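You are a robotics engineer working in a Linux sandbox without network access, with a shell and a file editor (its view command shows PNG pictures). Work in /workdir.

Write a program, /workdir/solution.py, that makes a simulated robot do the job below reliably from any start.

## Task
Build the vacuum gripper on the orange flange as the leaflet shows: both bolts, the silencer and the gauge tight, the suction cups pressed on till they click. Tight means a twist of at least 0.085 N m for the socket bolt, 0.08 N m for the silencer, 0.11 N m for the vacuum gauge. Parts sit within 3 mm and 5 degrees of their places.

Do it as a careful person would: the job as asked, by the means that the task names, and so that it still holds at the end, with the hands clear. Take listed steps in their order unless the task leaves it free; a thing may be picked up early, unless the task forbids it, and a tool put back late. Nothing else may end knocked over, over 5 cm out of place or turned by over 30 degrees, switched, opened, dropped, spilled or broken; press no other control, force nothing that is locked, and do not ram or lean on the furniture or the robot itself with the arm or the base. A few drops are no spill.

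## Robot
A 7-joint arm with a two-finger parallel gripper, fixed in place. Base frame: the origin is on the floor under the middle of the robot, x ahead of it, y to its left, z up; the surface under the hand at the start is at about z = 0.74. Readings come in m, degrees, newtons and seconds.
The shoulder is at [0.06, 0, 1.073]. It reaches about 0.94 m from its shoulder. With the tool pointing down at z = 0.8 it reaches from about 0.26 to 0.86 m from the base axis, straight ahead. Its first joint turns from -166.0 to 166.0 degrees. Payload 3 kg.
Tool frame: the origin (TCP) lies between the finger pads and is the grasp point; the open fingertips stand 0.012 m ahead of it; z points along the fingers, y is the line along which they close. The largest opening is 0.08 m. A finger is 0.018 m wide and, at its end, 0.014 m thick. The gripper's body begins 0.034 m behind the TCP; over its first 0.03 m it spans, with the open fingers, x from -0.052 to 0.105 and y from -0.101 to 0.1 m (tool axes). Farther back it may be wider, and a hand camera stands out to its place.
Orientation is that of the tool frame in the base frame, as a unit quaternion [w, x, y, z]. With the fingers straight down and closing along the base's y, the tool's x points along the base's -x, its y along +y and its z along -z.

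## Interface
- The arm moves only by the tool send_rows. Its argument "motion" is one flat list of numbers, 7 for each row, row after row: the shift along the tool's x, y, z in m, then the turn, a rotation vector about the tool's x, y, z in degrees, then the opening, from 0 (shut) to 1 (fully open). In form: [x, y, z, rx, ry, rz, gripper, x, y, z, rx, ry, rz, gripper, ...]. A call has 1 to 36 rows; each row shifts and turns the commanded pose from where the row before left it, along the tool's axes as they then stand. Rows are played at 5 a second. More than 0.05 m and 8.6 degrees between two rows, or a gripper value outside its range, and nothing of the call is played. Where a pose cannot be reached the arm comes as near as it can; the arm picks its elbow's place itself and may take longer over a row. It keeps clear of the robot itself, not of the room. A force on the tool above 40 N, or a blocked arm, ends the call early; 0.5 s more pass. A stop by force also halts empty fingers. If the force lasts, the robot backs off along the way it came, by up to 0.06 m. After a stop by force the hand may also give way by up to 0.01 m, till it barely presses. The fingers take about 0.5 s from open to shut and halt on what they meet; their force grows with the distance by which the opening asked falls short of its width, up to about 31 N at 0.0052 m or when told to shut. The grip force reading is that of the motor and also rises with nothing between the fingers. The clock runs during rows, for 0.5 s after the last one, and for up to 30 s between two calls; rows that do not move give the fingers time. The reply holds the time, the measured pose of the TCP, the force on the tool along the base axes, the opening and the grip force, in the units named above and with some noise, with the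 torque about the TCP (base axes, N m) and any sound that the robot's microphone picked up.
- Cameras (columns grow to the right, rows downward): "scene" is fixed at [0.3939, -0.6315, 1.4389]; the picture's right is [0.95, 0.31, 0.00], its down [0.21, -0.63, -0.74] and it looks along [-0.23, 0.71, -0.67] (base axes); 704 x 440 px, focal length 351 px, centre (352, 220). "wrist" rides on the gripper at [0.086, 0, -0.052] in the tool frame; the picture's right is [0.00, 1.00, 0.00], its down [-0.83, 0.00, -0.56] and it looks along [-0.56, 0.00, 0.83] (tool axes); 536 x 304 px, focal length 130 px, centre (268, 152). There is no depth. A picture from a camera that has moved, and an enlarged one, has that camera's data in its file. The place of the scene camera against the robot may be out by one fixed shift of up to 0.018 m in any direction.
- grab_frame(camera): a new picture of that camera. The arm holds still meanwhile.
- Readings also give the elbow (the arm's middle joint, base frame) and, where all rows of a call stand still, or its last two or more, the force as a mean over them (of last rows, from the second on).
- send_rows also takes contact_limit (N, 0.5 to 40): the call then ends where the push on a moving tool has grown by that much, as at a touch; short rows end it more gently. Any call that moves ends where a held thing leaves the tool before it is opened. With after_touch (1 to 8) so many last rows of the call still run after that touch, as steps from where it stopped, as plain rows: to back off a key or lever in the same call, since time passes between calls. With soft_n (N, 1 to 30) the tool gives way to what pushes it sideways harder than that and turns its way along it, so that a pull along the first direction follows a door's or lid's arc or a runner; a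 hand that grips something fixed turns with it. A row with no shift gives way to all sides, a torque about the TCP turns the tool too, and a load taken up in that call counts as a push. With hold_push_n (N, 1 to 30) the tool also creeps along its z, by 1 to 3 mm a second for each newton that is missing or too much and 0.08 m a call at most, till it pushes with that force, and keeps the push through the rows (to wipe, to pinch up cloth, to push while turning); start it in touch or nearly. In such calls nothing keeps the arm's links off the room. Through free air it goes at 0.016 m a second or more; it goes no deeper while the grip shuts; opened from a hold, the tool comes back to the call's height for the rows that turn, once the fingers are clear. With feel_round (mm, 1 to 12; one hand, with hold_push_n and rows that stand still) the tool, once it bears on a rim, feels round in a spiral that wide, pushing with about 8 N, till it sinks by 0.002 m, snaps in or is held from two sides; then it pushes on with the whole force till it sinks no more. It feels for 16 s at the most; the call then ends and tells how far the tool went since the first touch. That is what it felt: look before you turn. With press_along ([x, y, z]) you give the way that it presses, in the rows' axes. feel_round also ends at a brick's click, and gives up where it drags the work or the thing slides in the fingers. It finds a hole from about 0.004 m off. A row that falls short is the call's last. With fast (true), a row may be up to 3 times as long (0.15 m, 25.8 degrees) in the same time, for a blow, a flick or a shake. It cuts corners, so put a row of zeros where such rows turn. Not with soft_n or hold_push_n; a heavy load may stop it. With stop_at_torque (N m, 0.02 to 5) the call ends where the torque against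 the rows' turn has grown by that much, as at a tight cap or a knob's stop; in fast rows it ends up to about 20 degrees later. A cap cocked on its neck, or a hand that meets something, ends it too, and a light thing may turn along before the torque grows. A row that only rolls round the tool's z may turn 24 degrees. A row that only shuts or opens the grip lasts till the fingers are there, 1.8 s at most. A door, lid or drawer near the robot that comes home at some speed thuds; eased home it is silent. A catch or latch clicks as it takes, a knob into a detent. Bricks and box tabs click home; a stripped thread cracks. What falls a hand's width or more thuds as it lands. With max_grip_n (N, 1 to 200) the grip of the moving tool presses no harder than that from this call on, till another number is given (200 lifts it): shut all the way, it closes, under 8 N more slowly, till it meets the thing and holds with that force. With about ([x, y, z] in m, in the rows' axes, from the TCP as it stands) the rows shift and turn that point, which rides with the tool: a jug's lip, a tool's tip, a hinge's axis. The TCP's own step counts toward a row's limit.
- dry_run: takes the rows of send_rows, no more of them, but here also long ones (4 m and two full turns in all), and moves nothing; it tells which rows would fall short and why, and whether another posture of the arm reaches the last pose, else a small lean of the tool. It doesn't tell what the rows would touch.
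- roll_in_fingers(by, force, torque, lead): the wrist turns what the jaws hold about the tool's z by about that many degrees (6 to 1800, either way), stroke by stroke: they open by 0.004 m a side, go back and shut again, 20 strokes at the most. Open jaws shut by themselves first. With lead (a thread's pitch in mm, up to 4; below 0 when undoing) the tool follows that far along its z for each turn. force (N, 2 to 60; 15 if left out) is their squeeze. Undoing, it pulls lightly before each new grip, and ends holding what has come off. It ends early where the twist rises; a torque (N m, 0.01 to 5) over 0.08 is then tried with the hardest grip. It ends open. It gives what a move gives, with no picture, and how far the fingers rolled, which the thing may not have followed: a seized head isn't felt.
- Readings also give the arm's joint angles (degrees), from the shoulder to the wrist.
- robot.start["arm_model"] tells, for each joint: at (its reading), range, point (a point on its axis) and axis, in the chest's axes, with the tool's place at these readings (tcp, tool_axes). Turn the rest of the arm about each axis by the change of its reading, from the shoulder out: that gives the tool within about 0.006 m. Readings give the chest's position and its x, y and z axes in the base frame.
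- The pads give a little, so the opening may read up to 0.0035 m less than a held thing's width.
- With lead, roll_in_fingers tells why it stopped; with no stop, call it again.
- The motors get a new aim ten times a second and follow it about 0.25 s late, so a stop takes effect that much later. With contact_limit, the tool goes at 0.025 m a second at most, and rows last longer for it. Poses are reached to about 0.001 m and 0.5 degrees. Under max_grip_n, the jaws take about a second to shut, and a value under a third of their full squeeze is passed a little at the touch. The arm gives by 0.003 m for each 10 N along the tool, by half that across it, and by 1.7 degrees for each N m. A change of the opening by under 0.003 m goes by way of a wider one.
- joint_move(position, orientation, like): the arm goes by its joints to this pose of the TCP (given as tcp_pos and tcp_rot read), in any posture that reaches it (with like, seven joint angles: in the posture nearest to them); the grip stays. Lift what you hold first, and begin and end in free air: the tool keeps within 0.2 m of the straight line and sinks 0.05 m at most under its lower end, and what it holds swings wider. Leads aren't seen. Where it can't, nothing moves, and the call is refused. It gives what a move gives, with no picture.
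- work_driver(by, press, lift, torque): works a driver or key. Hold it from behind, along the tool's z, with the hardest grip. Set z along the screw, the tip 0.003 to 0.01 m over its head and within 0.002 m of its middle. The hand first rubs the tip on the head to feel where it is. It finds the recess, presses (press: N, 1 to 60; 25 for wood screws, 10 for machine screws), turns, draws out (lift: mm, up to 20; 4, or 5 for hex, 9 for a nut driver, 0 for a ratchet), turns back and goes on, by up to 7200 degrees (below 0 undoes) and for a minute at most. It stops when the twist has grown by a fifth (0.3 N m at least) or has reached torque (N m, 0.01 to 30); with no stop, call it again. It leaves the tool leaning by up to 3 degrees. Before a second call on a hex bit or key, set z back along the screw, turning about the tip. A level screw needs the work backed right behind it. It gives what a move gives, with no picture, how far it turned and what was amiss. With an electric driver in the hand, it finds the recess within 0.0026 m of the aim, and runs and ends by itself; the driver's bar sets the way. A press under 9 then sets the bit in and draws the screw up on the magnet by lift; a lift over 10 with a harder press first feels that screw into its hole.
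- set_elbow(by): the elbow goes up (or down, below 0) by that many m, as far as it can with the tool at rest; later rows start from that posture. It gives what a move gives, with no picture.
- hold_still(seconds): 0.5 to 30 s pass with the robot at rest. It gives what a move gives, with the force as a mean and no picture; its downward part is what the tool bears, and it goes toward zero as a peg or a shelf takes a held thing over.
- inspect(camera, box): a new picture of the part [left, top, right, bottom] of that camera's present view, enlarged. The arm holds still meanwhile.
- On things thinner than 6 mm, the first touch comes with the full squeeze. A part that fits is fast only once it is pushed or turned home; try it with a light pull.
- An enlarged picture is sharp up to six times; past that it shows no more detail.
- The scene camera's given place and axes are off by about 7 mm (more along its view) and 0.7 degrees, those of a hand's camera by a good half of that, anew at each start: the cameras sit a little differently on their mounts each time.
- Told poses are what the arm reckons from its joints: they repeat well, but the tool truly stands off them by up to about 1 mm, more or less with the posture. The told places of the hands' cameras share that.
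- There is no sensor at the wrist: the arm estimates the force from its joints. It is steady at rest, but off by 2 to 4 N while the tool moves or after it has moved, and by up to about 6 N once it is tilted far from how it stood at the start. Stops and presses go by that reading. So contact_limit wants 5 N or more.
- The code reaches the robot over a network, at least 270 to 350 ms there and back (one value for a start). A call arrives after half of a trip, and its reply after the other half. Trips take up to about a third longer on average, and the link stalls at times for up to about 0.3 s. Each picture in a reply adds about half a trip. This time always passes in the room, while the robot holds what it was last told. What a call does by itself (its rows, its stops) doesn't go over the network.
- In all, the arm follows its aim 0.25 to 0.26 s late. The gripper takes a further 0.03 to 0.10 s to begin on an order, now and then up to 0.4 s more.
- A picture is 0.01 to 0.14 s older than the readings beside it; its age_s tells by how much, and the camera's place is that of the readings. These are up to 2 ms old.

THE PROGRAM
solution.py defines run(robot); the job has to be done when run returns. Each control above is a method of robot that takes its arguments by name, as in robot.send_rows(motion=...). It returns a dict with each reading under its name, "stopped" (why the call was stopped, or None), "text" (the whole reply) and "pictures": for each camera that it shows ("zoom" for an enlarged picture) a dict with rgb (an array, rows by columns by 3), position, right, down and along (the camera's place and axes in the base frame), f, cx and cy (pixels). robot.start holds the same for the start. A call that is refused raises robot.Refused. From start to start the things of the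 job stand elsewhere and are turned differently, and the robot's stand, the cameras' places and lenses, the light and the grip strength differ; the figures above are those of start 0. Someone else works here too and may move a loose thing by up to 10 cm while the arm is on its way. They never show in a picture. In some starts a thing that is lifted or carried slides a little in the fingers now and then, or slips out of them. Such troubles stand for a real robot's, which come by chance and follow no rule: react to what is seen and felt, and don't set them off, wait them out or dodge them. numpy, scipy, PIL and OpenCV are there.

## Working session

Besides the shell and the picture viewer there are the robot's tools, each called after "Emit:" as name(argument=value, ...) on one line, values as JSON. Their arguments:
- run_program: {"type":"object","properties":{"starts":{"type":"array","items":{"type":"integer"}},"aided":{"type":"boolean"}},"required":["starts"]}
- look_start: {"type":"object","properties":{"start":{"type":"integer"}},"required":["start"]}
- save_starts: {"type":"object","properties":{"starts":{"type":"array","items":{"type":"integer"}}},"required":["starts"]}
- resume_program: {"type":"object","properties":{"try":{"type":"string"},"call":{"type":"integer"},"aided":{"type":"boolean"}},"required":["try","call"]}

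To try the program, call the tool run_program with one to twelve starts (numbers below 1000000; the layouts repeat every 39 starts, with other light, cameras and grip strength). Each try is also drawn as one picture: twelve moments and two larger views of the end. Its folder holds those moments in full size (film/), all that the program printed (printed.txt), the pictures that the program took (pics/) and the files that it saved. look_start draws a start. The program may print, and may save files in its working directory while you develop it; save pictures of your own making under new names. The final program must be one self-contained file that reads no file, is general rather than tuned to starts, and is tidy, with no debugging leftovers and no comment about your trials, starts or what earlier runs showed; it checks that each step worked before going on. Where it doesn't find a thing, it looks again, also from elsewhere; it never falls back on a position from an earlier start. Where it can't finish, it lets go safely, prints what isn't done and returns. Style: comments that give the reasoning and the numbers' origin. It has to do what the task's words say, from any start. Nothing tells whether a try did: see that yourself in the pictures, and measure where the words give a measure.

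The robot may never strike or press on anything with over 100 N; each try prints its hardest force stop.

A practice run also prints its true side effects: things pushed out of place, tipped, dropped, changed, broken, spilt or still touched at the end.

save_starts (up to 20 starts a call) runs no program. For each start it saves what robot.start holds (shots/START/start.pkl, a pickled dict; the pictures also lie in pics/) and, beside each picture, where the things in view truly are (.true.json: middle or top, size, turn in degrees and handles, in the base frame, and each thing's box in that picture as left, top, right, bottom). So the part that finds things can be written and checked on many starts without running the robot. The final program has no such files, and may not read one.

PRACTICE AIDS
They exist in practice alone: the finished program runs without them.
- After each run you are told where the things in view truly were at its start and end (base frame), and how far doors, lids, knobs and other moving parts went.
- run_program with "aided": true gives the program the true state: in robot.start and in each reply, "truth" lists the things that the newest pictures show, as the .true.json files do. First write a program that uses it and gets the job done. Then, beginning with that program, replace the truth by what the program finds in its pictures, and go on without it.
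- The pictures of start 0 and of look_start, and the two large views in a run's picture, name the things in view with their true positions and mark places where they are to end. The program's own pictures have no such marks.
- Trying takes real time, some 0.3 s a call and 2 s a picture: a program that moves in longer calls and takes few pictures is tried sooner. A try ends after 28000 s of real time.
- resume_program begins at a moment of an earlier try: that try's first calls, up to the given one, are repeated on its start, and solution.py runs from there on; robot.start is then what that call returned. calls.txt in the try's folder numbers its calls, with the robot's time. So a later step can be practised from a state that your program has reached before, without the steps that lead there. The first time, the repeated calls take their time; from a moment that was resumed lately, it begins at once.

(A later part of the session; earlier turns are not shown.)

```bash
cd /workdir; cat src/80_hand.py
```

```text
# ---------------------------------------------------------------- picking up and putting down

class Grasp:
    """Where the fingers take a kind.

    level: the height on its axis where they touch it, and width: how wide it is there.
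    depth, aside: where that point lies on the pads, which reach 12 mm ahead of the TCP and 9 to each side.
    rough: only good for moving it to a better place; at: where the fingers take it, if off its axis.
    """

    def __init__(self, level, width, depth, aside=0.0, play=10.0, rough=False, at=(0, 0)):
        self.level, self.width, self.depth, self.aside, self.opening = level, width, depth, aside, width + play
        self.rough, self.at = rough, at

    def at_the_tips(self, depth, aside):
        return Grasp(self.level, self.width, depth, aside, self.opening - self.width, self.rough, self.at)

    def tool(self, pose, yaw, lean):
        return hand_pose(place(pose, (*self.at, self.level)), yaw, lean) @ shift(self.aside, 0, -self.depth)


GRASPS = {
    disc_kind: Grasp(9, 57, 6, play=13),
    plate_kind: Grasp(20, 20, 6),  # by the boss, with the tips above the dowels; the plate itself is too wide
    bolt_kind: Grasp(29, 10, 8, aside=3.5),  # by the head, off the pads' middle so that they pass the boss
    key_kind: Grasp(HANDLE_LEVEL, 18, 0, play=28),
    cartridge_kind: Grasp(30, 12, 6),
    silencer_kind: Grasp(21, 26, 6),
    gauge_kind: Grasp(21, 29, 7),
    cup_kind: Grasp(25, 30, -2),
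}
# Small parts that stand on their heads are taken by what is then uppermost.
FOOT_GRASPS = {bolt_kind: Grasp(5, 6, 6), cartridge_kind: Grasp(6, 12, 6), silencer_kind: Grasp(6, 26, 6),
               gauge_kind: Grasp(5, 9, 5), cup_kind: Grasp(5, 15, 5)}
# A fallen key is taken by the ends of its handle, which lets it be stood up. Failing that it is
# moved by its shaft or by one arm of its handle; these grasps come with the hand's yaw against the shaft.
KEY_BY_ENDS = Grasp(HANDLE_LEVEL, 56, 0, play=14)
KEY_ROUGHLY = [(Grasp(level, 5 + abs(swing) / 2, 6, rough=True), swing + back)
               for level in (62, 48, 30) for swing in (0, 25, -25, 50, -50) for back in (0, 180)]
KEY_ROUGHLY += [(Grasp(HANDLE_LEVEL, 18, 5, rough=True, at=(x, 0)), yaw) for x in (17, -17) for yaw in (90, -90)]
# Near the bench the hand can lean from -44 degrees, where its camera would touch, to 56, where its back would.
LEANS, STEEP, LEAN_LIMIT = (0, 10, -10, 20, -20, 30, -30, 40, -40), (56, 50, 45), 44


def lean_limit(kind):
    """How far the hand may lean when it stands a thing up; the key is so tall that the bench is less in the way."""
    return 54 if kind is key_kind else LEAN_LIMIT


def can_stand(kind, grip):
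    return tilt_of(grip) > 180 - lean_limit(kind)


def upright_lean(grip):
    """How the hand leans when the part that it holds so stands upright."""
    return np.degrees(np.arctan2(grip[0, 2], -grip[2, 2]))


def is_standing_key(thing):
    return thing.kind is key_kind and tilt_of(thing.pose) < 20


def gripping(thing, grasp, yaw, lean):
    """A thing's pose once the fingers have shut on it, and the tool's."""
    pose = thing.pose
    if is_standing_key(thing):
        # A key that leans in its hole is set upright across the pads; along them the hand leans with it.
        foot = shift(*pose[:3, 3]) @ turn(z=yaw)
        slant = np.degrees(np.arcsin(foot[:3, 0] @ pose[:3, 2]))
        pose, lean = foot @ turn(y=slant) @ turn(z=azimuth(pose[:, 0]) - yaw), lean - slant
    return pose, grasp.tool(pose, yaw, lean)


def holding(grip, pose, yaw):
    """The tool's pose with a part so held at `pose`, turned about its axis to bring the hand to `yaw`."""
    if yaw is not None:
        pose = pose @ turn(z=yaw - yaw_of(pose @ invert(grip)))
    return pose @ invert(grip)


class Handler(Cell):
    """Takes things, watches them in the fingers and puts them down."""

    def near(self, thing):
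        return [other.body for other in self.others(thing)
                if other.kind is not leaflet_kind and np.linalg.norm(other.middle - thing.middle) < 200]

    def strain(self, tool):
        """A small cost that keeps the wrist mid-range, and a leaning hand in the arm's plane."""
        sideways = np.sin(np.radians(yaw_of(tool) - azimuth(tool[:3, 3] - self.arm.shoulder)))
        return abs(self.arm.wrist_turn(tool) + 45) / 200 + abs(sideways * tool[2, 0]) * 2

    # -- taking

    def ways_in(self, thing):
        """Groups of (grasp, yaw, lean), the most useful first.

        A thing that is not upright is taken as nearly along its own axis as the bench allows.
        """
        kind, pose, tilt = thing.kind, thing.pose, tilt_of(thing.pose)
        fallen_key = kind is key_kind and not is_standing_key(thing)
        grasp = KEY_BY_ENDS if fallen_key else (FOOT_GRASPS if tilt > 160 else GRASPS)[kind]
        heading, all_round = azimuth(pose[:, 2]), azimuth(self.arm.shoulder - pose[:3, 3]) + np.arange(0, 360, 10)

        def group(grasps, yaws, lean):
            plans = [(grasp, yaw, lean) for grasp, yaw in zip(grasps, yaws)]
            tips = ((7, 3), (9, 5.5), (10, 6.5)) if lies(pose) else ((7, 3), (9, 5.5)) if lean else ()
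            return plans + [(grasp.at_the_tips(depth, aside * np.sign(lean)), yaw, lean)
                            for grasp, yaw, _ in plans for depth, aside in tips]

        if not lies(pose) and not fallen_key:
            yaws = azimuth(pose[:, 0]) + np.array([0, 180]) if kind is key_kind else all_round
            for lean in STEEP + LEANS if tilt > 160 else LEANS + STEEP[::-1]:
                yield group(itertools.repeat(grasp), yaws, lean)
            return
        for lean in (*STEEP, 40, -40, 30, -30, 20, -20):
            if tilt - abs(lean) < lean_limit(kind) and not (fallen_key and abs(pose[2, 0]) > 0.2):
                yield group([grasp], [heading + 180 * (lean > 0)], lean)
        if fallen_key:
            for lean in LEANS[:7]:
                yield group([grasp for grasp, _ in KEY_ROUGHLY], [heading + yaw for _, yaw in KEY_ROUGHLY], lean)
            return
        for lean in LEANS:
            yield group([grasp] * 2, [heading, heading + 180], lean)
        spread = [2 * np.abs((thing.skin - thing.middle) @ hand_pose((0, 0, 0), yaw)[:3, 1]).max() for yaw in all_round]
        for lean in LEANS:
            yield group([Grasp(kind.middle[2], width, 5, play=7, rough=True) for width in spread], all_round, lean)

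    def ways_to_slide(self, thing):
        """Groups of grasps for sliding: the key by its handle, the board by an inner peg, the plate by its nearest stem."""
        if thing.kind is key_kind:
            ways = [(Grasp(HANDLE_LEVEL, width, 0, play=24, rough=True), azimuth(thing.pose[:, 0]) + yaw)
                    for width, yaw in ((18, 0), (18, 180), (56, 90), (56, -90))]
        elif thing.kind is board_kind:
            ways = [(Grasp(14, 6, 8, rough=True, at=(x, 0)), yaw) for x in (23, -23) for yaw in range(0, 360, 10)]
        else:
            stem = min(STEM_PLACES, key=lambda stem: np.linalg.norm(place(thing.pose, (*stem, 0)) - self.arm.shoulder))
            ways = [(Grasp(31, 10, 4, rough=True, at=stem), yaw) for yaw in range(0, 360, 10)]
        return [[(grasp, yaw, lean) for grasp, yaw in ways] for lean in LEANS]

    def plan_grasp(self, thing, things=None, most_lean=90, suits=lambda grip: True, ways=None):
        """(grasp, yaw, lean) with room for the hand, a view of the thing and a grip that `suits`, or None."""
        things = [other for other in (self.others() if things is None else things)
                  if other is not thing and (other.kind is leaflet_kind or np.linalg.norm(other.middle - thing.middle) < 400)]
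        points = np.concatenate([thing.skin] + [other.skin for other in things])
        screens = [other.body for other in things if other.kind is not leaflet_kind]
        for least in (2.5, 1.0):
            for plans in ways or self.ways_in(thing):
                rated = []
                for grasp, yaw, lean in plans:
                    pose, tool = gripping(thing, grasp, yaw, lean)
                    if abs(lean) <= most_lean and suits(invert(tool) @ pose):
                        room = self.room(tool, grasp.opening, points)
                        # Nothing but the gripped place may meet the shutting fingers; the key gives way to them.
                        if room > least and (thing.kind is key_kind or self.room(tool, grasp.width + 2, thing.skin) > 0.5):
                            cost = self.strain(tool) + grasp.depth / 4 - min(room, 4.5) + grasp.width / 10
                            rated.append((cost, len(rated), tool, (grasp, yaw, lean)))
                for _, _, tool, plan in sorted(rated):
                    hover = backed(tool, 60)
                    eye = (hover @ self.camera.mount)[:3, 3]
                    if (all(self.room(raised(hover, by), plan[0].opening, points) > 3 for by in (20, 45))
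                            and self.reachable(tool, points) and self.reachable(raised(hover, 30), points)
                            and in_sight(thing.skin[::5], eye, screens).mean() > 0.6):
                        return plan
        return None

    def fit_resting(self, thing, pose, views):
        """A resting thing may differ from its guess by a shift, and by turns about the bench's axes."""
        level = invert(pose) @ shift(*place(pose, thing.kind.middle))
        turns = thing.kind.spin or thing.kind is disc_kind or lies(pose)
        slant = 3 * (lies(pose) or thing.kind is key_kind)
        spread = 2, 2, 1, slant, slant, 3 * bool(turns)
        return Fit(thing.kind.shape, pose, views, spread, self.near(thing), about=level)

    def first_look(self, thing):
        """Find the thing in a close-up; it may turn out to rest otherwise than it seemed from afar."""
        kind, near = thing.kind, self.near(thing)
        view = self.look_at(thing.body)
        poses = [thing.pose, search(kind.shape, thing.pose, [view], 5, near)]
        if kind.spin:
            poses.append(hunt(kind.shape, thing.pose, [view], (1.5, 1.5, 0, *[3 * (kind is key_kind)] * 2, 8), others=near))
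        if kind is disc_kind:
            # Its four holes differ only in size, so each of four ways round is tried.
            pose = best_of(DISC, spun(poses[1], 45, 1.5), [view])
            poses = [pose @ turn(z=angle) for angle in (0, 90, 180, 270)]
        foot = shift(*thing.middle[:2], thing.skin[:, 2].min()) @ turn(z=azimuth(thing.pose[:, 2]) - 90)
        for rest in filter(lies, kind.rests) if lies(thing.pose) else ():
            guesses = [pose @ rest for spot in spun(foot, 16, 4) for pose in shifted(spot, 4, 0.8)]
            poses.append(best_of(kind.shape, guesses, [view], near))
        fit = max((self.fit_resting(thing, pose, [view]) for pose in poses), key=lambda fit: fit.support)
        if fit.support < 0.45:
            raise Trouble(f"the {kind.name} is not where it was seen")
        thing.pose = fit.pose
        if kind.marks is not None:
            # The marked end shows some three times as much pattern as the other.
            other = fit.pose @ shift(z=kind.shape.length) @ turn(x=180)
            odds = 1.6 if tilt_of(fit.pose) < 20 else 1.0
            if pattern(kind.marks, other, view, near) > odds * pattern(kind.marks, fit.pose, view, near):
                thing.pose = other
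        return view

    def close_on(self, thing, plan):
        """Grip a thing as planned; nothing is gripped if a close look calls for another plan."""
        arm, kind, guess = self.arm, thing.kind, thing.pose
        grasp, yaw, lean = plan
        standing_key = is_standing_key(thing)
        axis = 0 if standing_key else 2

        def gripped():
            swing = azimuth(thing.pose[:, axis]) - azimuth(guess[:, axis]) if standing_key or lies(guess) else 0
            return gripping(thing, grasp, yaw + swing, lean)

        def look_again():
            views.append(self.look_at(thing.body))
            fit = self.fit_resting(thing, thing.pose, views)
            if fit.last_support < 0.25:
                raise Trouble(f"the {kind.name} is no longer where it was seen")
            thing.pose = fit.pose

        arm.opening = grasp.opening
        self.travel(backed(gripped()[1], 60))
        if not self.all_in_place():
            raise Trouble("something on the bench has been moved")
        views = [self.first_look(thing)]
        # Each degree that the hand leans with the key moves the wrist by 4 mm, which may take it out of reach.
        if thing.pose[:3, 2] @ guess[:3, 2] < np.cos(np.radians(2 if standing_key else 8)):
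            return
        # A second look on the way down gives the height as well.
        arm.go(backed(gripped()[1], 22), speed=80)
        look_again()
        _, tool = gripped()
        arm.home_in(tool, -tool[:3, 2], within=0.6)
        look_again()
        grip = invert(views[-1].tool) @ gripped()[0]
        grip[1, 3] -= place(grip, (*grasp.at, grasp.level))[1]  # the fingers centre it
        arm.jaws(0, 200)
        self.held, self.grip, self.first_grip, self.grasp, self.lean = thing, grip, grip, grasp, lean
        thing.perched = False

    def pick(self, thing, plan):
        self.close_on(thing, plan)
        if self.held:
            self.withdraw(35)
            self.check_grip()

    def in_the_way(self, movers, step, beyond=0.0):
        """What the movers would come within 5 mm of, once they are `beyond` the first mm of a step."""
        parts = span(beyond / np.linalg.norm(step), 1, 0.1)
        swept = cKDTree(np.concatenate([thing.skin + part * step for thing in movers for part in parts]))
        return [other for other in self.others(*movers)
                if swept.query(other.skin, distance_upper_bound=5)[0].min() < 5]

    def plan_slide(self, thing, foot, step):
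        """A grasp by which a thing can be slid by `step`, together with the `foot` that it stands on; or None."""
        farther = max(thing, Thing(thing.kind, shift(*step) @ thing.pose), key=self.distance)
        plan = self.plan_grasp(farther, self.others(thing, foot), ways=self.ways_to_slide(thing))
        points = self.obstacles(thing, foot)
        if plan and all(self.room(shift(*part * step) @ plan[0].tool(thing.pose, *plan[1:]), plan[0].opening, points) > 2
                        for part in span(0, 1, 0.25)):
            return plan
        return None

    def slide(self, thing, plan, step):
        self.close_on(thing, plan)
        if self.held:
            try:
                self.arm.go(shift(*step) @ self.arm.aim, speed=20)
            finally:
                self.let_go()
            self.withdraw(50)
            self.survey()

    def withdraw(self, by):
        """Leave straight up if there is room, else the way the fingers point."""
        arm, points = self.arm, self.obstacles()
        ways = [[raised(arm.aim, part) for part in span(4, by, 10)],
                [backed(raised(arm.aim, 4), part) for part in span(0, by, 10)]]
        rooms = [min(self.room(tool, arm.width, points) for tool in way) for way in ways]
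        way = ways[0] if self.held and rooms[0] > min(2.0, rooms[1] - 0.5) else ways[1]
        arm.go(way[0], way[-1], speed=50)

    def check_grip(self):
        """Find the held thing in the fingers again; it may have slid or be gone."""
        arm, kind = self.arm, self.held.kind
        if arm.width < 3 or (abs(arm.width - self.grasp.width) > 5 and not self.grasp.rough):
            raise Trouble(f"the {kind.name} is not in the fingers as it should be")
        if self.grasp.rough:
            return
        view = self.look_at((kind.shape, arm.pose @ self.grip))
        view.screens += [other.body for other in self.others() if other.kind in (plate_kind, key_kind) or other.mounted
                         if np.linalg.norm(other.middle - arm.pose[:3, 3]) < 170]
        spin = 3 * bool(kind.spin or kind is disc_kind)
        about = invert(self.first_grip)
        # One picture tells little along its line of sight, so the fit keeps to where the thing was taken.
        fit = Fit(kind.shape, view.tool @ self.first_grip, [view], (0.3, 1, 0.7, 1, 2, spin), about=about)
        if fit.support < 0.82:
            # Between flat pads a thing can shift in their plane, swing about the closing line and roll.
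            slid = hunt(kind.shape, view.tool @ self.grip, [view], (2, 0.3, 3, 0.5, 6, 2 * spin), invert(self.grip))
            other = Fit(kind.shape, slid, [view], (1, 0.5, 1, 1, 2, spin), about=invert(slid) @ view.tool)
            if other.support > fit.support + 0.1:
                fit, self.first_grip = other, invert(view.tool) @ other.pose
        if fit.support < 0.35:
            raise Trouble(f"the {kind.name} does not show in the fingers as it should")
        self.grip = invert(view.tool) @ fit.pose

    # -- putting down

    def plan_placing(self, thing, grip, pose, yaws):
        """[yaw] at which the hand has the most room to bring a thing down to `pose` and open, or []."""
        points, opening = self.obstacles(thing), GRASPS[thing.kind].opening - 2
        points = points[np.linalg.norm(points - pose[:3, 3], axis=1) < 350]
        rated = []
        for yaw in yaws:
            tool = holding(grip, pose, yaw)
            room = min(self.room(raised(tool, by), opening, points) for by in (0, 12, 30))
            if room > 1.0:
                rated.append((self.strain(tool) - min(room, 6), len(rated), tool, yaw))
        for _, _, tool, yaw in sorted(rated):
            if self.can_set_down(tool, points, 100):
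                return [yaw]
        return []

    def bring(self, base, seat, entry, yaw):
        """Bring the held part to 3 mm over the place where it meets `base`, `entry` above its `seat` there.

        Part and base are measured by the same camera in the same posture, so the errors of both cancel.
        Returns the tool's pose with the part at its seat.
        """
        arm = self.arm

        def tool(height):
            return raised(holding(self.grip, base.pose @ seat, yaw), height)

        self.travel(tool(entry + 55))
        views = []
        for height in (55, 14):
            if views:
                arm.go(tool(entry + height), speed=60)
            self.check_grip()
            views.append(self.look_at(base.body))
            views[-1].screens.append((self.held.kind.shape, views[-1].tool @ self.grip))
            pose = base.pose if base.mounted else search(base.kind.shape, base.pose, views, 5)
            fit = Fit(base.kind.shape, pose, views, (1, 1, 0.5 * len(views), 0, 0, 0.3 if base.mounted else 2), self.near(base))
            if fit.support > 0.35:
                base.pose = fit.pose
            elif not base.mounted:
                raise Trouble(f"the {base.kind.name} does not show where it should")
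        for _ in range(4):
            aimed = self.grip
            arm.home_in(tool(entry + 3), UP, aimed[:3, 3])
            self.check_grip()
            far, angle = gap(aimed, self.grip)
            if far < 0.8 and angle < 1.5:
                break
            arm.go(tool(entry + 10), speed=30)
        self.grip = aimed
        return tool(0)

    def let_go(self, opening=None):
        arm, thing = self.arm, self.held
        thing.pose = arm.pose @ self.grip
        # The arm gives 0.3 mm a newton; unless that is eased off, the hand lurches on as it opens.
        pressing = min(arm.pose[2, 3] - arm.aim[2, 3], 0.3 * (arm.force[2] - 4))
        if pressing > 0.5:
            arm.play([raised(arm.aim, pressing)])
        arm.jaws(opening or self.grasp.opening - 2)
        self.held = None
        return thing

    def free_spots(self, radius):
        """Places on the bare bench for a thing of this radius, the roomiest in easy reach first."""
        inside = ndimage.binary_erosion(self.search.area, iterations=10 + int(radius / 3))
        spots = self.search.ground[::6, ::6][inside[::6, ::6]]
        # The plate's place over the flange counts as taken from the start.
        taken = np.r_[self.obstacles(), place(self.flange.pose, plate_kind.skin)][:, :2]
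        room = cKDTree(taken).query(spots[:, :2])[0] - radius
        out = np.linalg.norm((spots - self.arm.shoulder)[:, :2], axis=1)
        merit = np.minimum(room, 110) - np.abs(out - 540) / 4 - np.linalg.norm(spots - self.arm.pose[:3, 3], axis=1) / 20
        usable = (room > 8) & (out > 350) & (out < 770)
        return spots[usable][np.argsort(-merit[usable])]

    def can_right(self, kind, pose):
        """Whether a part let go at this slant can be taken so as to stand it up, even if it rolls a little."""
        def stands(grip):
            return can_stand(kind, grip) and self.room(shift(z=BENCH) @ invert(grip), 30, np.zeros((0, 3))) > 1

        rest = min(filter(lies, kind.rests), key=lambda rest: abs(tilt_of(rest) - tilt_of(pose)))
        spot = shift(*place(pose, kind.middle)[:2], BENCH) @ turn(z=azimuth(pose[:, 2]) - 90)
        rolled = spot @ shift(y=8), spot @ shift(x=10) @ turn(z=12), spot @ shift(x=-10) @ turn(z=-12)
        return all(self.plan_grasp(Thing(kind, spot @ rest), suits=stands) for spot in rolled)

    def plan_parking(self, opening):
        """The tool's pose for setting the held thing down, as near to upright as the hand can lean."""
        kind, points = self.held.kind, self.obstacles()
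        skin, upright = place(self.grip, kind.skin), upright_lean(self.grip)
        spots = self.free_spots(max(np.linalg.norm(kind.skin[:, :2], axis=1).max(), kind.middle[2]))[:400:4]
        # A part let go at up to 105 degrees is well past tipping over, and comes to lie on its side.
        tilts = [0, *map(tilt_of, filter(lies, kind.rests)), *(92, 100, 105) * (kind in FOOT_GRASPS)]
        leans = [upright - np.sign(upright) * tilt for tilt in tilts if not self.grasp.rough] + [self.lean]
        for choosy, lean in itertools.product((True, False), leans):
            for spot in spots if -LEAN_LIMIT < lean < STEEP[0] + 1 else ():
                for swing in (0, 180, 30, -30, 150, -150, 60, -60, 90, -90, 120, -120):
                    tool = hand_pose((0, 0, 0), azimuth(self.arm.shoulder - spot) + swing, lean)
                    foot, lying = place(tool, skin), lies(tool @ self.grip)
                    tool = shift(*(spot - [*foot[:, :2].mean(0), foot[:, 2].min() - 1.5 * lying])) @ tool
                    if (all(self.room(raised(tool, by), opening, points) > 1 for by in (0, 25))
                            and self.can_set_down(tool, points, 70)
                            and not (choosy and lying and not self.can_right(kind, tool @ self.grip))):
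                        return tool
        raise Trouble(f"there is no place to put the {kind.name} down")

    def put_down(self):
        """Set the held thing on a free place."""
        arm, rough = self.arm, self.grasp.rough
        opening = max(self.grasp.opening, GRASPS[self.held.kind].opening)
        tool = self.plan_parking(opening)
        self.travel(raised(tool, 35))
        arm.go(raised(tool, 8), speed=50)
        arm.lower(raised(tool, -1), 10, speed=8)
        thing = self.let_go(opening)
        self.withdraw(50)
        if rough or tilt_of(thing.pose) > 5:
            self.survey()
```

```bash
cd /workdir; cat src/90_job.py
```

```text
# ---------------------------------------------------------------- the job

# Heights of the parts' undersides over the plate's: where they first meet it, and where they end.
BOLT_ENTRY, BOLT_RESTING, BOLT_SEAT = 7.0, -15.0, -19.0
CARTRIDGE_ENTRY, CARTRIDGE_SEAT = 26.5, 7.0
SILENCER_ENTRY, SILENCER_RESTING, SILENCER_SEAT = 43.0, 23.2, 20.0
GAUGE_ENTRY, GAUGE_RESTING, GAUGE_SEAT = 37.6, 35.2, 32.1
CUP_ENTRY, CUP_SEAT = 46.5, 40.3
SMALL_PARTS = (bolt_kind, cartridge_kind, silencer_kind, gauge_kind, cup_kind)
ALL_ROUND = np.arange(0, 360, 5)
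UPRIGHT_REACH = 797  # from the shoulder, with the fingers straight down and the elbow not quite straight


class Job(Handler):

    def __init__(self, robot):
        super().__init__(robot)
        self.plate = self.key_facing = None
        self.homes = {}  # where the things stood that have been slid aside

    # -- getting hold of a part

    def move_away(self, thing):
        """Carry a thing to a free place. False if the hand cannot get at it."""
        plan = self.plan_grasp(thing)
        if plan:
            self.pick(thing, plan)
        if self.held:
            self.put_down()
        return bool(plan)

    def make_room(self, thing, most_lean=90):
        """Take one step toward getting at a thing. False if nothing would help."""
        neighbours = [other for other in self.others(thing) if other.kind in SMALL_PARTS + (disc_kind,) and not other.mounted]
        neighbours = sorted(neighbours, key=lambda other: np.linalg.norm(other.middle - thing.middle))[:4]
        if self.plan_grasp(thing, self.others(*neighbours), most_lean):
            for count in (1, 2, 3, 4):
                for away in itertools.combinations(neighbours, count):
                    if self.plan_grasp(thing, self.others(*away), most_lean) and any(map(self.move_away, away)):
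                        return True
        if thing.kind is plate_kind and self.distance(thing) > UPRIGHT_REACH:
            return self.draw_nearer(thing, thing, thing, most_lean, neighbours)
        # The key stands 100 mm tall, so it shuts off what lies behind it from a leaning hand.
        return any(self.draw_nearer(key, self.block(), thing, most_lean, neighbours)
                   for key in self.loose(key_kind) if np.linalg.norm(key.middle - thing.middle) < 180 and self.in_its_hole(key))

    def draw_nearer(self, thing, foot, wanted, most_lean, movable):
        """Slide a thing on its foot just far enough to get at the `wanted` one, or move a part out of its way."""
        inward = azimuth(self.arm.shoulder - thing.middle)
        steps = [place(turn(z=inward + swing), (by, 0, 0)) for by in (25, 40, 55, 70, 85) for swing in (0, 25, -25, 50, -50)]

        def helps(step):
            moved = {mover: Thing(mover.kind, shift(*step) @ mover.pose) for mover in (thing, foot)}
            then = [moved.get(other, other) for other in self.others(*movable)]
            return self.plan_grasp(moved.get(wanted, wanted), then, most_lean)

        # It may come a little less far than the hand, so 8 mm are kept in reserve.
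        return any(self.may_slide(thing, foot, step) and helps(step) and helps(step * (1 - 8 / np.linalg.norm(step)))
                   and self.work_along(thing, foot, step)
                   for step in sorted(steps, key=lambda step: len(self.in_the_way((thing, foot), step))))

    def may_slide(self, thing, foot, step):
        return all(other.kind in SMALL_PARTS + (board_kind,) and not other.mounted for other in self.in_the_way((thing, foot), step))

    def work_along(self, thing, foot, step):
        """Slide a thing by `step`, or first get one thing out of its way. False if neither can be done."""
        blockers, ahead = self.in_the_way((thing, foot), step), 40 * step / np.linalg.norm(step)
        if blockers:
            return any(self.move_away(other) if other.kind in SMALL_PARTS
                       else self.may_slide(other, other, ahead) and self.work_along(other, other, ahead) for other in blockers)
        plan = self.plan_slide(thing, foot, step)
        if plan:
            self.homes.setdefault(thing.kind.name, thing.middle)
            self.slide(thing, plan, step)
        return bool(plan)

    def fetch(self, kind, pose, yaws):
        """Take a loose part so that it can be put at `pose`, regrasping as needed. Returns the hand's yaw there."""
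        def placing(thing, grip):
            # A cup held at more of a slant would swing in the fingers when it is pressed.
            if abs(upright_lean(grip)) > (32 if kind is cup_kind else LEAN_LIMIT) or abs(grip[1, 2]) > 0.1:
                return []
            # The plate hides the flange unless the camera looks past one of its long sides.
            if kind is plate_kind and abs(grip[1, 0]) < 0.75:
                return []
            return self.plan_placing(thing, grip, pose, yaws)

        def suits(grip):
            # A round part is held alike from all sides, which saves most of the reckoning.
            alike = tuple(np.round(grip[:3, 2:] if len(yaws) > 1 else grip, 2).flat)
            if alike not in tried:
                tried[alike] = placing(thing, grip)
            return tried[alike]

        for _ in range(12):
            if self.held:
                if self.held.kind is kind and not self.grasp.rough:
                    for yaw in placing(self.held, self.grip):
                        return yaw
                self.put_down()
            loose = sorted(self.loose(kind), key=lambda thing: (
                not thing.perched, round(tilt_of(thing.pose) / 45), np.linalg.norm(thing.middle - pose[:3, 3])))
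            if not loose:
                raise Trouble(f"no loose {kind.name} is to be seen")
            lean, tried = 30 if kind is plate_kind else 90, {}
            for thing in loose:
                plan = self.plan_grasp(thing, most_lean=lean, suits=suits) or self.plan_grasp(thing, most_lean=lean)
                if plan:
                    self.pick(thing, plan)
                    break
            else:
                if not any(self.make_room(thing, lean) for thing in loose):
                    raise Trouble(f"the hand cannot get at the {kind.name}")
        raise Trouble(f"no way was found to hold the {kind.name} upright")

    def clear_under_plate(self):
        """Move the parts that the hand could not well reach when their turn has come."""
        plate = Thing(plate_kind, raised(self.flange.pose, DISC.length))
        fittings = [Thing(kind, plate.pose @ shift(*seat)) for kind, seat in (
            (silencer_kind, (0, 0, SILENCER_SEAT)), (gauge_kind, (*PORT_PLACE, GAUGE_SEAT)),
            *((cup_kind, (*stem, CUP_SEAT)) for stem in STEM_PLACES))]

        def hemmed_in(thing):
            fixed = [other for other in self.others() if other.kind not in SMALL_PARTS + (plate_kind,)] + [plate]
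            fixed += fittings * (thing.kind is cup_kind) + fittings[:1] * (thing.kind is gauge_kind)
            return not self.plan_grasp(thing, fixed, most_lean=20)

        for _ in range(10):
            near = [thing for thing in self.others() if thing.kind in SMALL_PARTS
                    and np.linalg.norm((thing.middle - plate.middle)[:2]) < 300]
            if self.held or not any(self.move_away(thing) or self.make_room(thing) for thing in filter(hemmed_in, near)):
                return

    # -- putting it in

    def insert(self, base, seat, entry, yaw, force):
        """Put the held part on its seat in `base`; the depth reached, or a cup's click, tells that it is in."""
        arm, kind = self.arm, self.held.kind

        def short():
            return arm.pose[2, 3] - tool[2, 3]

        def home():
            return any("snap" in sound for sound in arm.sounds) if kind is cup_kind else short() < 1.5

        for attempt in range(3):
            tool = self.bring(base, seat, entry, yaw)
            arm.sounds.clear()
            # The arm gives by 0.3 mm a newton, so it has to aim that far past the seat.
            arm.lower(raised(tool, -0.25 * force), force)
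            if not home() and short() < 2.5 and kind is cup_kind:
                arm.lower(raised(tool, -10), 35)
                if short() < 0.7:
                    return
            if not home() and attempt:
                # It has missed the hole twice: feel for that in a small spiral.
                arm.leave_to("send_rows", motion=[0.0] * 7 * 5, hold_push_n=min(force, 24), feel_round=3,
                             press_along=[float(value) for value in -arm.aim[2, :3]])
            if home():
                return
            arm.go(raised(arm.aim, 20), speed=30)
        raise Trouble(f"the {kind.name} does not go in")

    def height_over(self, base, thing, highest):
        """How high a part stands on `base`, seen from the hand's present place; None if it does not show."""
        pose = Fit(base.kind.shape, base.pose, [self.look_at(base.body)], (1, 1, 1, 0, 0, 0.3), self.near(base)).pose
        guess = pose @ invert(base.pose) @ thing.pose
        view, near = self.look_at(thing.body, (thing.kind.shape, raised(guess, highest))), self.near(thing)
        guesses = [best_of(thing.kind.shape, [raised(guess, by) for by in span(low, high, 0.4)], [view], near)
                   for low, high in ((-5, 5), (-5, highest))]
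        fit = max((Fit(thing.kind.shape, guess, [view], (0.3, 0.3, 2, 0.5, 0.5, 0), near) for guess in guesses),
                  key=lambda fit: fit.support)
        return (invert(pose) @ fit.pose)[2, 3] if fit.support > 0.4 else None

    def confirm(self, base, thing, entry):
        """See that a part is at its seat, from a second side if need be."""
        arm, wanted = self.arm, (invert(base.pose) @ thing.pose)[2, 3]
        for swing in (0, 70, -140):
            if swing or np.linalg.norm((arm.pose[:3, 3] - thing.middle)[:2]) > 50:
                self.travel(hand_pose((*thing.middle[:2], FLANGE_TOP + 130), yaw_of(arm.pose) + swing))
            height = self.height_over(base, thing, entry + 2)
            if height is not None and abs(height - wanted) < 2.0:
                return
        thing.mounted = False
        if height is None:
            self.things.remove(thing)
        else:
            thing.pose, thing.perched = raised(thing.pose, height - wanted), True
        raise Trouble(f"the {thing.kind.name} is not at its seat")

    def built_in(self, kind, pose):
        return next((thing for thing in self.things if thing.kind is kind and thing.mounted
                     and np.linalg.norm((thing.pose - pose)[:2, 3]) < 8), None)

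    def mount(self, kind, base, seat, entry, yaws=ALL_ROUND, force=12):
        """Fetch a part, put it at `seat` on `base`, which it meets at the height `entry`, and check it."""
        thing, entry = self.built_in(kind, base.pose @ seat), entry - seat[2, 3]
        if not thing:
            yaw = self.fetch(kind, base.pose @ seat, yaws)
            try:
                self.insert(base, seat, entry, yaw, force)
            except Trouble:
                # If it has left the fingers right over its seat, it may well be there.
                if self.arm.width > 3 or np.linalg.norm((self.arm.pose - base.pose @ seat)[:2, 3]) > 25:
                    raise
            thing = self.let_go()
            thing.pose, thing.mounted = base.pose @ seat, True
            self.withdraw(55)
            if kind is cup_kind and "pop" in " ".join(self.arm.sounds).split("snap")[-1]:
                thing.mounted, thing.perched = False, True
                raise Trouble("the suction cup has popped off again")
        self.confirm(base, thing, entry)
        return thing

    # -- the leaflet's steps

    def fit_disc(self):
        self.mount(disc_kind, self.flange, np.eye(4), 24, [None])

    def fit_plate(self):
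        if self.loose(plate_kind):
            self.clear_under_plate()
        self.plate = self.mount(plate_kind, self.flange, shift(z=DISC.length), 24, [None], 14)

    def set_bolt(self, x, y):
        # The fingers pass the boss only with the camera side facing away from it.
        outward = azimuth(self.plate.pose[:3, :2] @ (x, y))
        self.mount(bolt_kind, self.plate, shift(x, y, BOLT_RESTING), BOLT_ENTRY, outward + span(-30, 30, 5), force=8)

    def take_key(self):
        """Hold the key along the tool's axis. If it has slid or was lying, it is stood in its hole and taken anew."""
        for _ in range(10):
            if self.held:
                self.check_grip()
                if not self.holds(key_kind) or self.grasp.rough:
                    self.put_down()
                elif np.hypot(*self.grip[:2, 3]) > 4 or self.grip[2, 3] > HANDLE_LEVEL + 5 or tilt_of(self.grip) < 177:
                    self.return_key()
                else:
                    return
            if not self.loose(key_kind):
                raise Trouble("the hex key is not to be seen")
            key = self.loose(key_kind)[0]
            # The robot turns a key about the tool's axis, so the hand must not lean when it takes a standing one.
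            lean = 0 if is_standing_key(key) else 90
            plan = (self.plan_grasp(key, most_lean=lean, suits=lambda grip: can_stand(key_kind, grip))
                    or self.plan_grasp(key, most_lean=lean))
            if self.key_facing is None:
                self.key_facing = azimuth(key.pose[:, 0])
            if plan:
                self.pick(key, plan)
            elif not self.make_room(key, lean):
                break
        raise Trouble("the hand cannot get hold of the hex key")

    def in_its_hole(self, key):
        pose = invert(self.block().pose @ KEY_SEAT) @ key.pose
        return np.linalg.norm(pose[:3, 3]) < 10 and tilt_of(pose) < 20

    def turn_back(self, key):
        """The turn that brings the key's handle, which is alike at both ends, back to how it was found."""
        return wrap(2 * (self.key_facing - azimuth(key.pose[:, 0]))) / 2

    def block(self):
        for block in self.loose(block_kind):
            return block
        raise Trouble("the drilled block is not to be seen")

    def tighten_bolt(self, x, y):
        """Drive the bolt until the twist has risen twice running, with its head down on the plate."""
        arm, plate = self.arm, self.plate
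        head, tight = shift(x, y, BOLT_RESTING + BOLT.length), 0
        for _ in range(14):
            self.take_key()
            if np.linalg.norm((arm.pose @ self.grip - plate.pose @ head)[:3, 3]) > 20:
                yaws = self.plan_placing(self.held, self.grip, raised(plate.pose @ head, 5), ALL_ROUND)
                if not yaws:
                    raise Trouble("there is no room for the key over the bolt")
                self.bring(plate, head, 3, yaws[0])
            else:
                above = holding(self.grip, raised(plate.pose @ head, 4), yaw_of(arm.pose))
                arm.go(raised(above, 7), speed=30)
                arm.home_in(above, UP, self.grip[:3, 3], within=0.7)
            # 0.25 N m is three times what is asked, and well over the wrist's own friction of 0.1.
            reply = arm.leave_to("work_driver", by=3600, press=10, lift=5, torque=0.25)
            tip = (invert(plate.pose) @ arm.pose @ self.grip)[2, 3]
            # At the end the tip stands some 4 mm deep in a head that bears on the plate.
            seated = "twist" in (reply["stopped"] or "") and tip < BOLT_SEAT + BOLT.length - 2.5
            tight = tight + 1 if seated else 0
            arm.go(raised(arm.aim, 8), speed=20)
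            if tight > 1 and reply["turned"] < 30:
                return arm.go(raised(arm.aim, 25), speed=50)
        raise Trouble("the bolt does not come tight")

    def return_key(self):
        """Stand the held key in its hole: turned as it was found, if the hand can get there so."""
        block, yaws = self.block(), [None]
        facing = azimuth(self.held.pose[:, 0]) + self.turn_back(self.held)
        seat = KEY_SEAT @ turn(z=facing - azimuth((block.pose @ KEY_SEAT)[:, 0]))
        if tilt_of(self.grip) < 165 or not self.arm.posture(holding(self.grip, block.pose @ seat, None)):
            yaws = self.plan_placing(self.held, self.grip, block.pose @ seat, ALL_ROUND)
        if not yaws:
            raise Trouble("there is no room to stand the hex key in its hole")
        self.insert(block, seat, 17, yaws[0], force=7)
        self.let_go()
        self.withdraw(50)

    def put_key_back(self):
        for _ in range(3):
            if self.holds(key_kind) and not self.grasp.rough:
                self.return_key()
            if not self.held and any(self.in_its_hole(key) and abs(self.turn_back(key)) < 15 for key in self.loose(key_kind)):
                return
            self.take_key()
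        raise Trouble("the hex key does not stand as it was found")

    def fit_cartridge(self):
        self.mount(cartridge_kind, self.plate, shift(z=CARTRIDGE_SEAT), CARTRIDGE_ENTRY, force=14)

    def twist_home(self, opening):
        """Turn a seated part on with the hardest grip, and open without turning back. Returns the twist that it bore.

        Rolling may end a few degrees back from the seat, so the last turn is made by hand.
        """
        arm = self.arm

        def step():
            arm.play([arm.aim @ turn(z=2), arm.aim @ turn(z=4)])
            return arm.reply["moment"][2]

        # The reading includes the wrist's own friction, which shows while the fingers are open.
        idle = np.mean([step() for _ in range(3)][1:])
        arm.jaws(0, 200)
        twists = [0.0]
        while len(twists) < 9 and min(twists[-2:]) < 0.2:
            twists.append(step() - idle)
        arm.jaws(opening)
        return np.mean(twists[-2:])

    def screw_on(self, kind, x, y, entry, resting, seat, lead, torque):
        arm, plate, grasp = self.arm, self.plate, GRASPS[kind]
        thing = self.built_in(kind, plate.pose @ shift(x, y)) or self.mount(kind, plate, shift(x, y, resting), entry, force=8)
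        # It is taken anew, square and centred, since the wrist turns it about the tool's axis.
        points = self.obstacles()
        tools = [grasp.tool(plate.pose @ shift(x, y, (resting + seat) / 2 + 1), yaw, 0) for yaw in ALL_ROUND]
        tool = min((tool for tool in tools if -150 < arm.wrist_turn(tool) < 60),
                   key=lambda tool: self.strain(tool) - min(self.room(tool, grasp.opening, points), 4))
        arm.opening = grasp.opening
        self.travel(raised(tool, 25))
        arm.home_in(tool, UP)
        tool = raised(tool, (seat - resting) / 2)
        for _ in range(5):
            # The wrist's own friction adds 0.1 N m to what the robot feels.
            reply = arm.leave_to("roll_in_fingers", by=1440, force=15, torque=torque + 0.1, lead=lead)
            arm.jaws(grasp.opening)
            arm.go(raised(arm.aim, 12), raised(tool, 12), speed=40)
            arm.home_in(tool, UP)
            borne = self.twist_home(grasp.opening) if reply["stopped"] else 0
            if borne > torque + 0.05:
                break
        self.withdraw(55)
        thing.pose = plate.pose @ shift(x, y, seat)
        height = self.height_over(plate, thing, 6)
        if borne <= torque + 0.05 or height is None or height > seat + 1.2:
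            raise Trouble(f"the {kind.name} does not come tight")

    def press_cup(self, x, y):
        self.mount(cup_kind, self.plate, shift(x, y, CUP_SEAT), CUP_ENTRY, force=28)

    def slide_back(self, kind):
        """If the key with its block, or the peg board, was slid aside, slide it back to where it was found."""
        for _ in range(5 if kind.name in self.homes else 0):
            if not self.loose(kind):
                raise Trouble(f"the {kind.name} is not to be seen")
            thing = self.loose(kind)[0]
            foot, step = self.block() if kind is key_kind else thing, (self.homes[kind.name] - thing.middle) * [1, 1, 0]
            if np.linalg.norm(step) < 10:
                return
            # The way back is the way it came, so only what is met past the first 10 mm counts.
            plan = not self.in_the_way((thing, foot), step, 10) and self.plan_slide(thing, foot, step)
            if not plan:
                raise Trouble(f"the {foot.kind.name} cannot be slid back to its place")
            self.slide(thing, plan, step)

    # -- the whole

    def steps(self):
        yield "finding the flange", self.find_flange, ()
        yield "looking over the bench", self.survey, ()
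        yield "the adapter disc", self.fit_disc, ()
        yield "the gripper plate", self.fit_plate, ()
        for number, spot in enumerate(BOLT_PLACES, 1):
            yield f"putting in bolt {number}", self.set_bolt, spot
        for number, spot in enumerate(BOLT_PLACES, 1):
            yield f"tightening bolt {number}", self.tighten_bolt, spot
        yield "putting the key back", self.put_key_back, ()
        yield "the ejector cartridge", self.fit_cartridge, ()
        yield "the silencer", self.screw_on, (silencer_kind, 0, 0, SILENCER_ENTRY, SILENCER_RESTING, SILENCER_SEAT, 1.4, 0.08)
        yield "the vacuum gauge", self.screw_on, (gauge_kind, *PORT_PLACE, GAUGE_ENTRY, GAUGE_RESTING, GAUGE_SEAT, 1.0, 0.11)
        for number, spot in enumerate(STEM_PLACES, 1):
            yield f"suction cup {number}", self.press_cup, spot
        yield "putting the block back", self.slide_back, (key_kind,)
        yield "putting the peg board back", self.slide_back, (board_kind,)

    def recover(self, thorough=False):
        """After trouble: get clear, empty the fingers and look over the bench again."""
        arm = self.arm
        arm.leave_to("hold_still", seconds=1.0)
        with contextlib.suppress(Trouble):
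            self.withdraw(40)
        self.untwist()
        if self.held:
            try:
                self.check_grip()
            except Trouble:
                if arm.width > 3:
                    self.put_down()
                else:
                    self.things.remove(self.held)
                    self.held = None
        if not self.held:
            arm.jaws(60)
        if self.flange:
            self.survey(thorough)

    def attempt(self, name, step, given):
        for count in range(6):
            try:
                if count:
                    self.recover(thorough=count > 1)
                step(*given)
                return True
            except (Trouble, self.arm.robot.Refused) as trouble:
                print(f"{name}: {trouble}")
        return False

    def give_up(self):
        """Leave nothing in the fingers."""
        for way in (self.recover, self.return_key if self.holds(key_kind) else self.put_down):
            try:
                if self.held:
                    way()
            except (Trouble, self.arm.robot.Refused) as trouble:
                print(f"letting go: {trouble}")

    def work(self):
        steps = list(self.steps())
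        while steps and self.attempt(*steps[0]):
            steps.pop(0)
        if self.held:
            self.give_up()
        self.arm.play(self.arm.line(raised(self.arm.aim, 60), 100))
        print("Not done: " + ", ".join(name for name, _, _ in steps) if steps else "The gripper is built.")


def run(robot):
    Job(robot).work()
```

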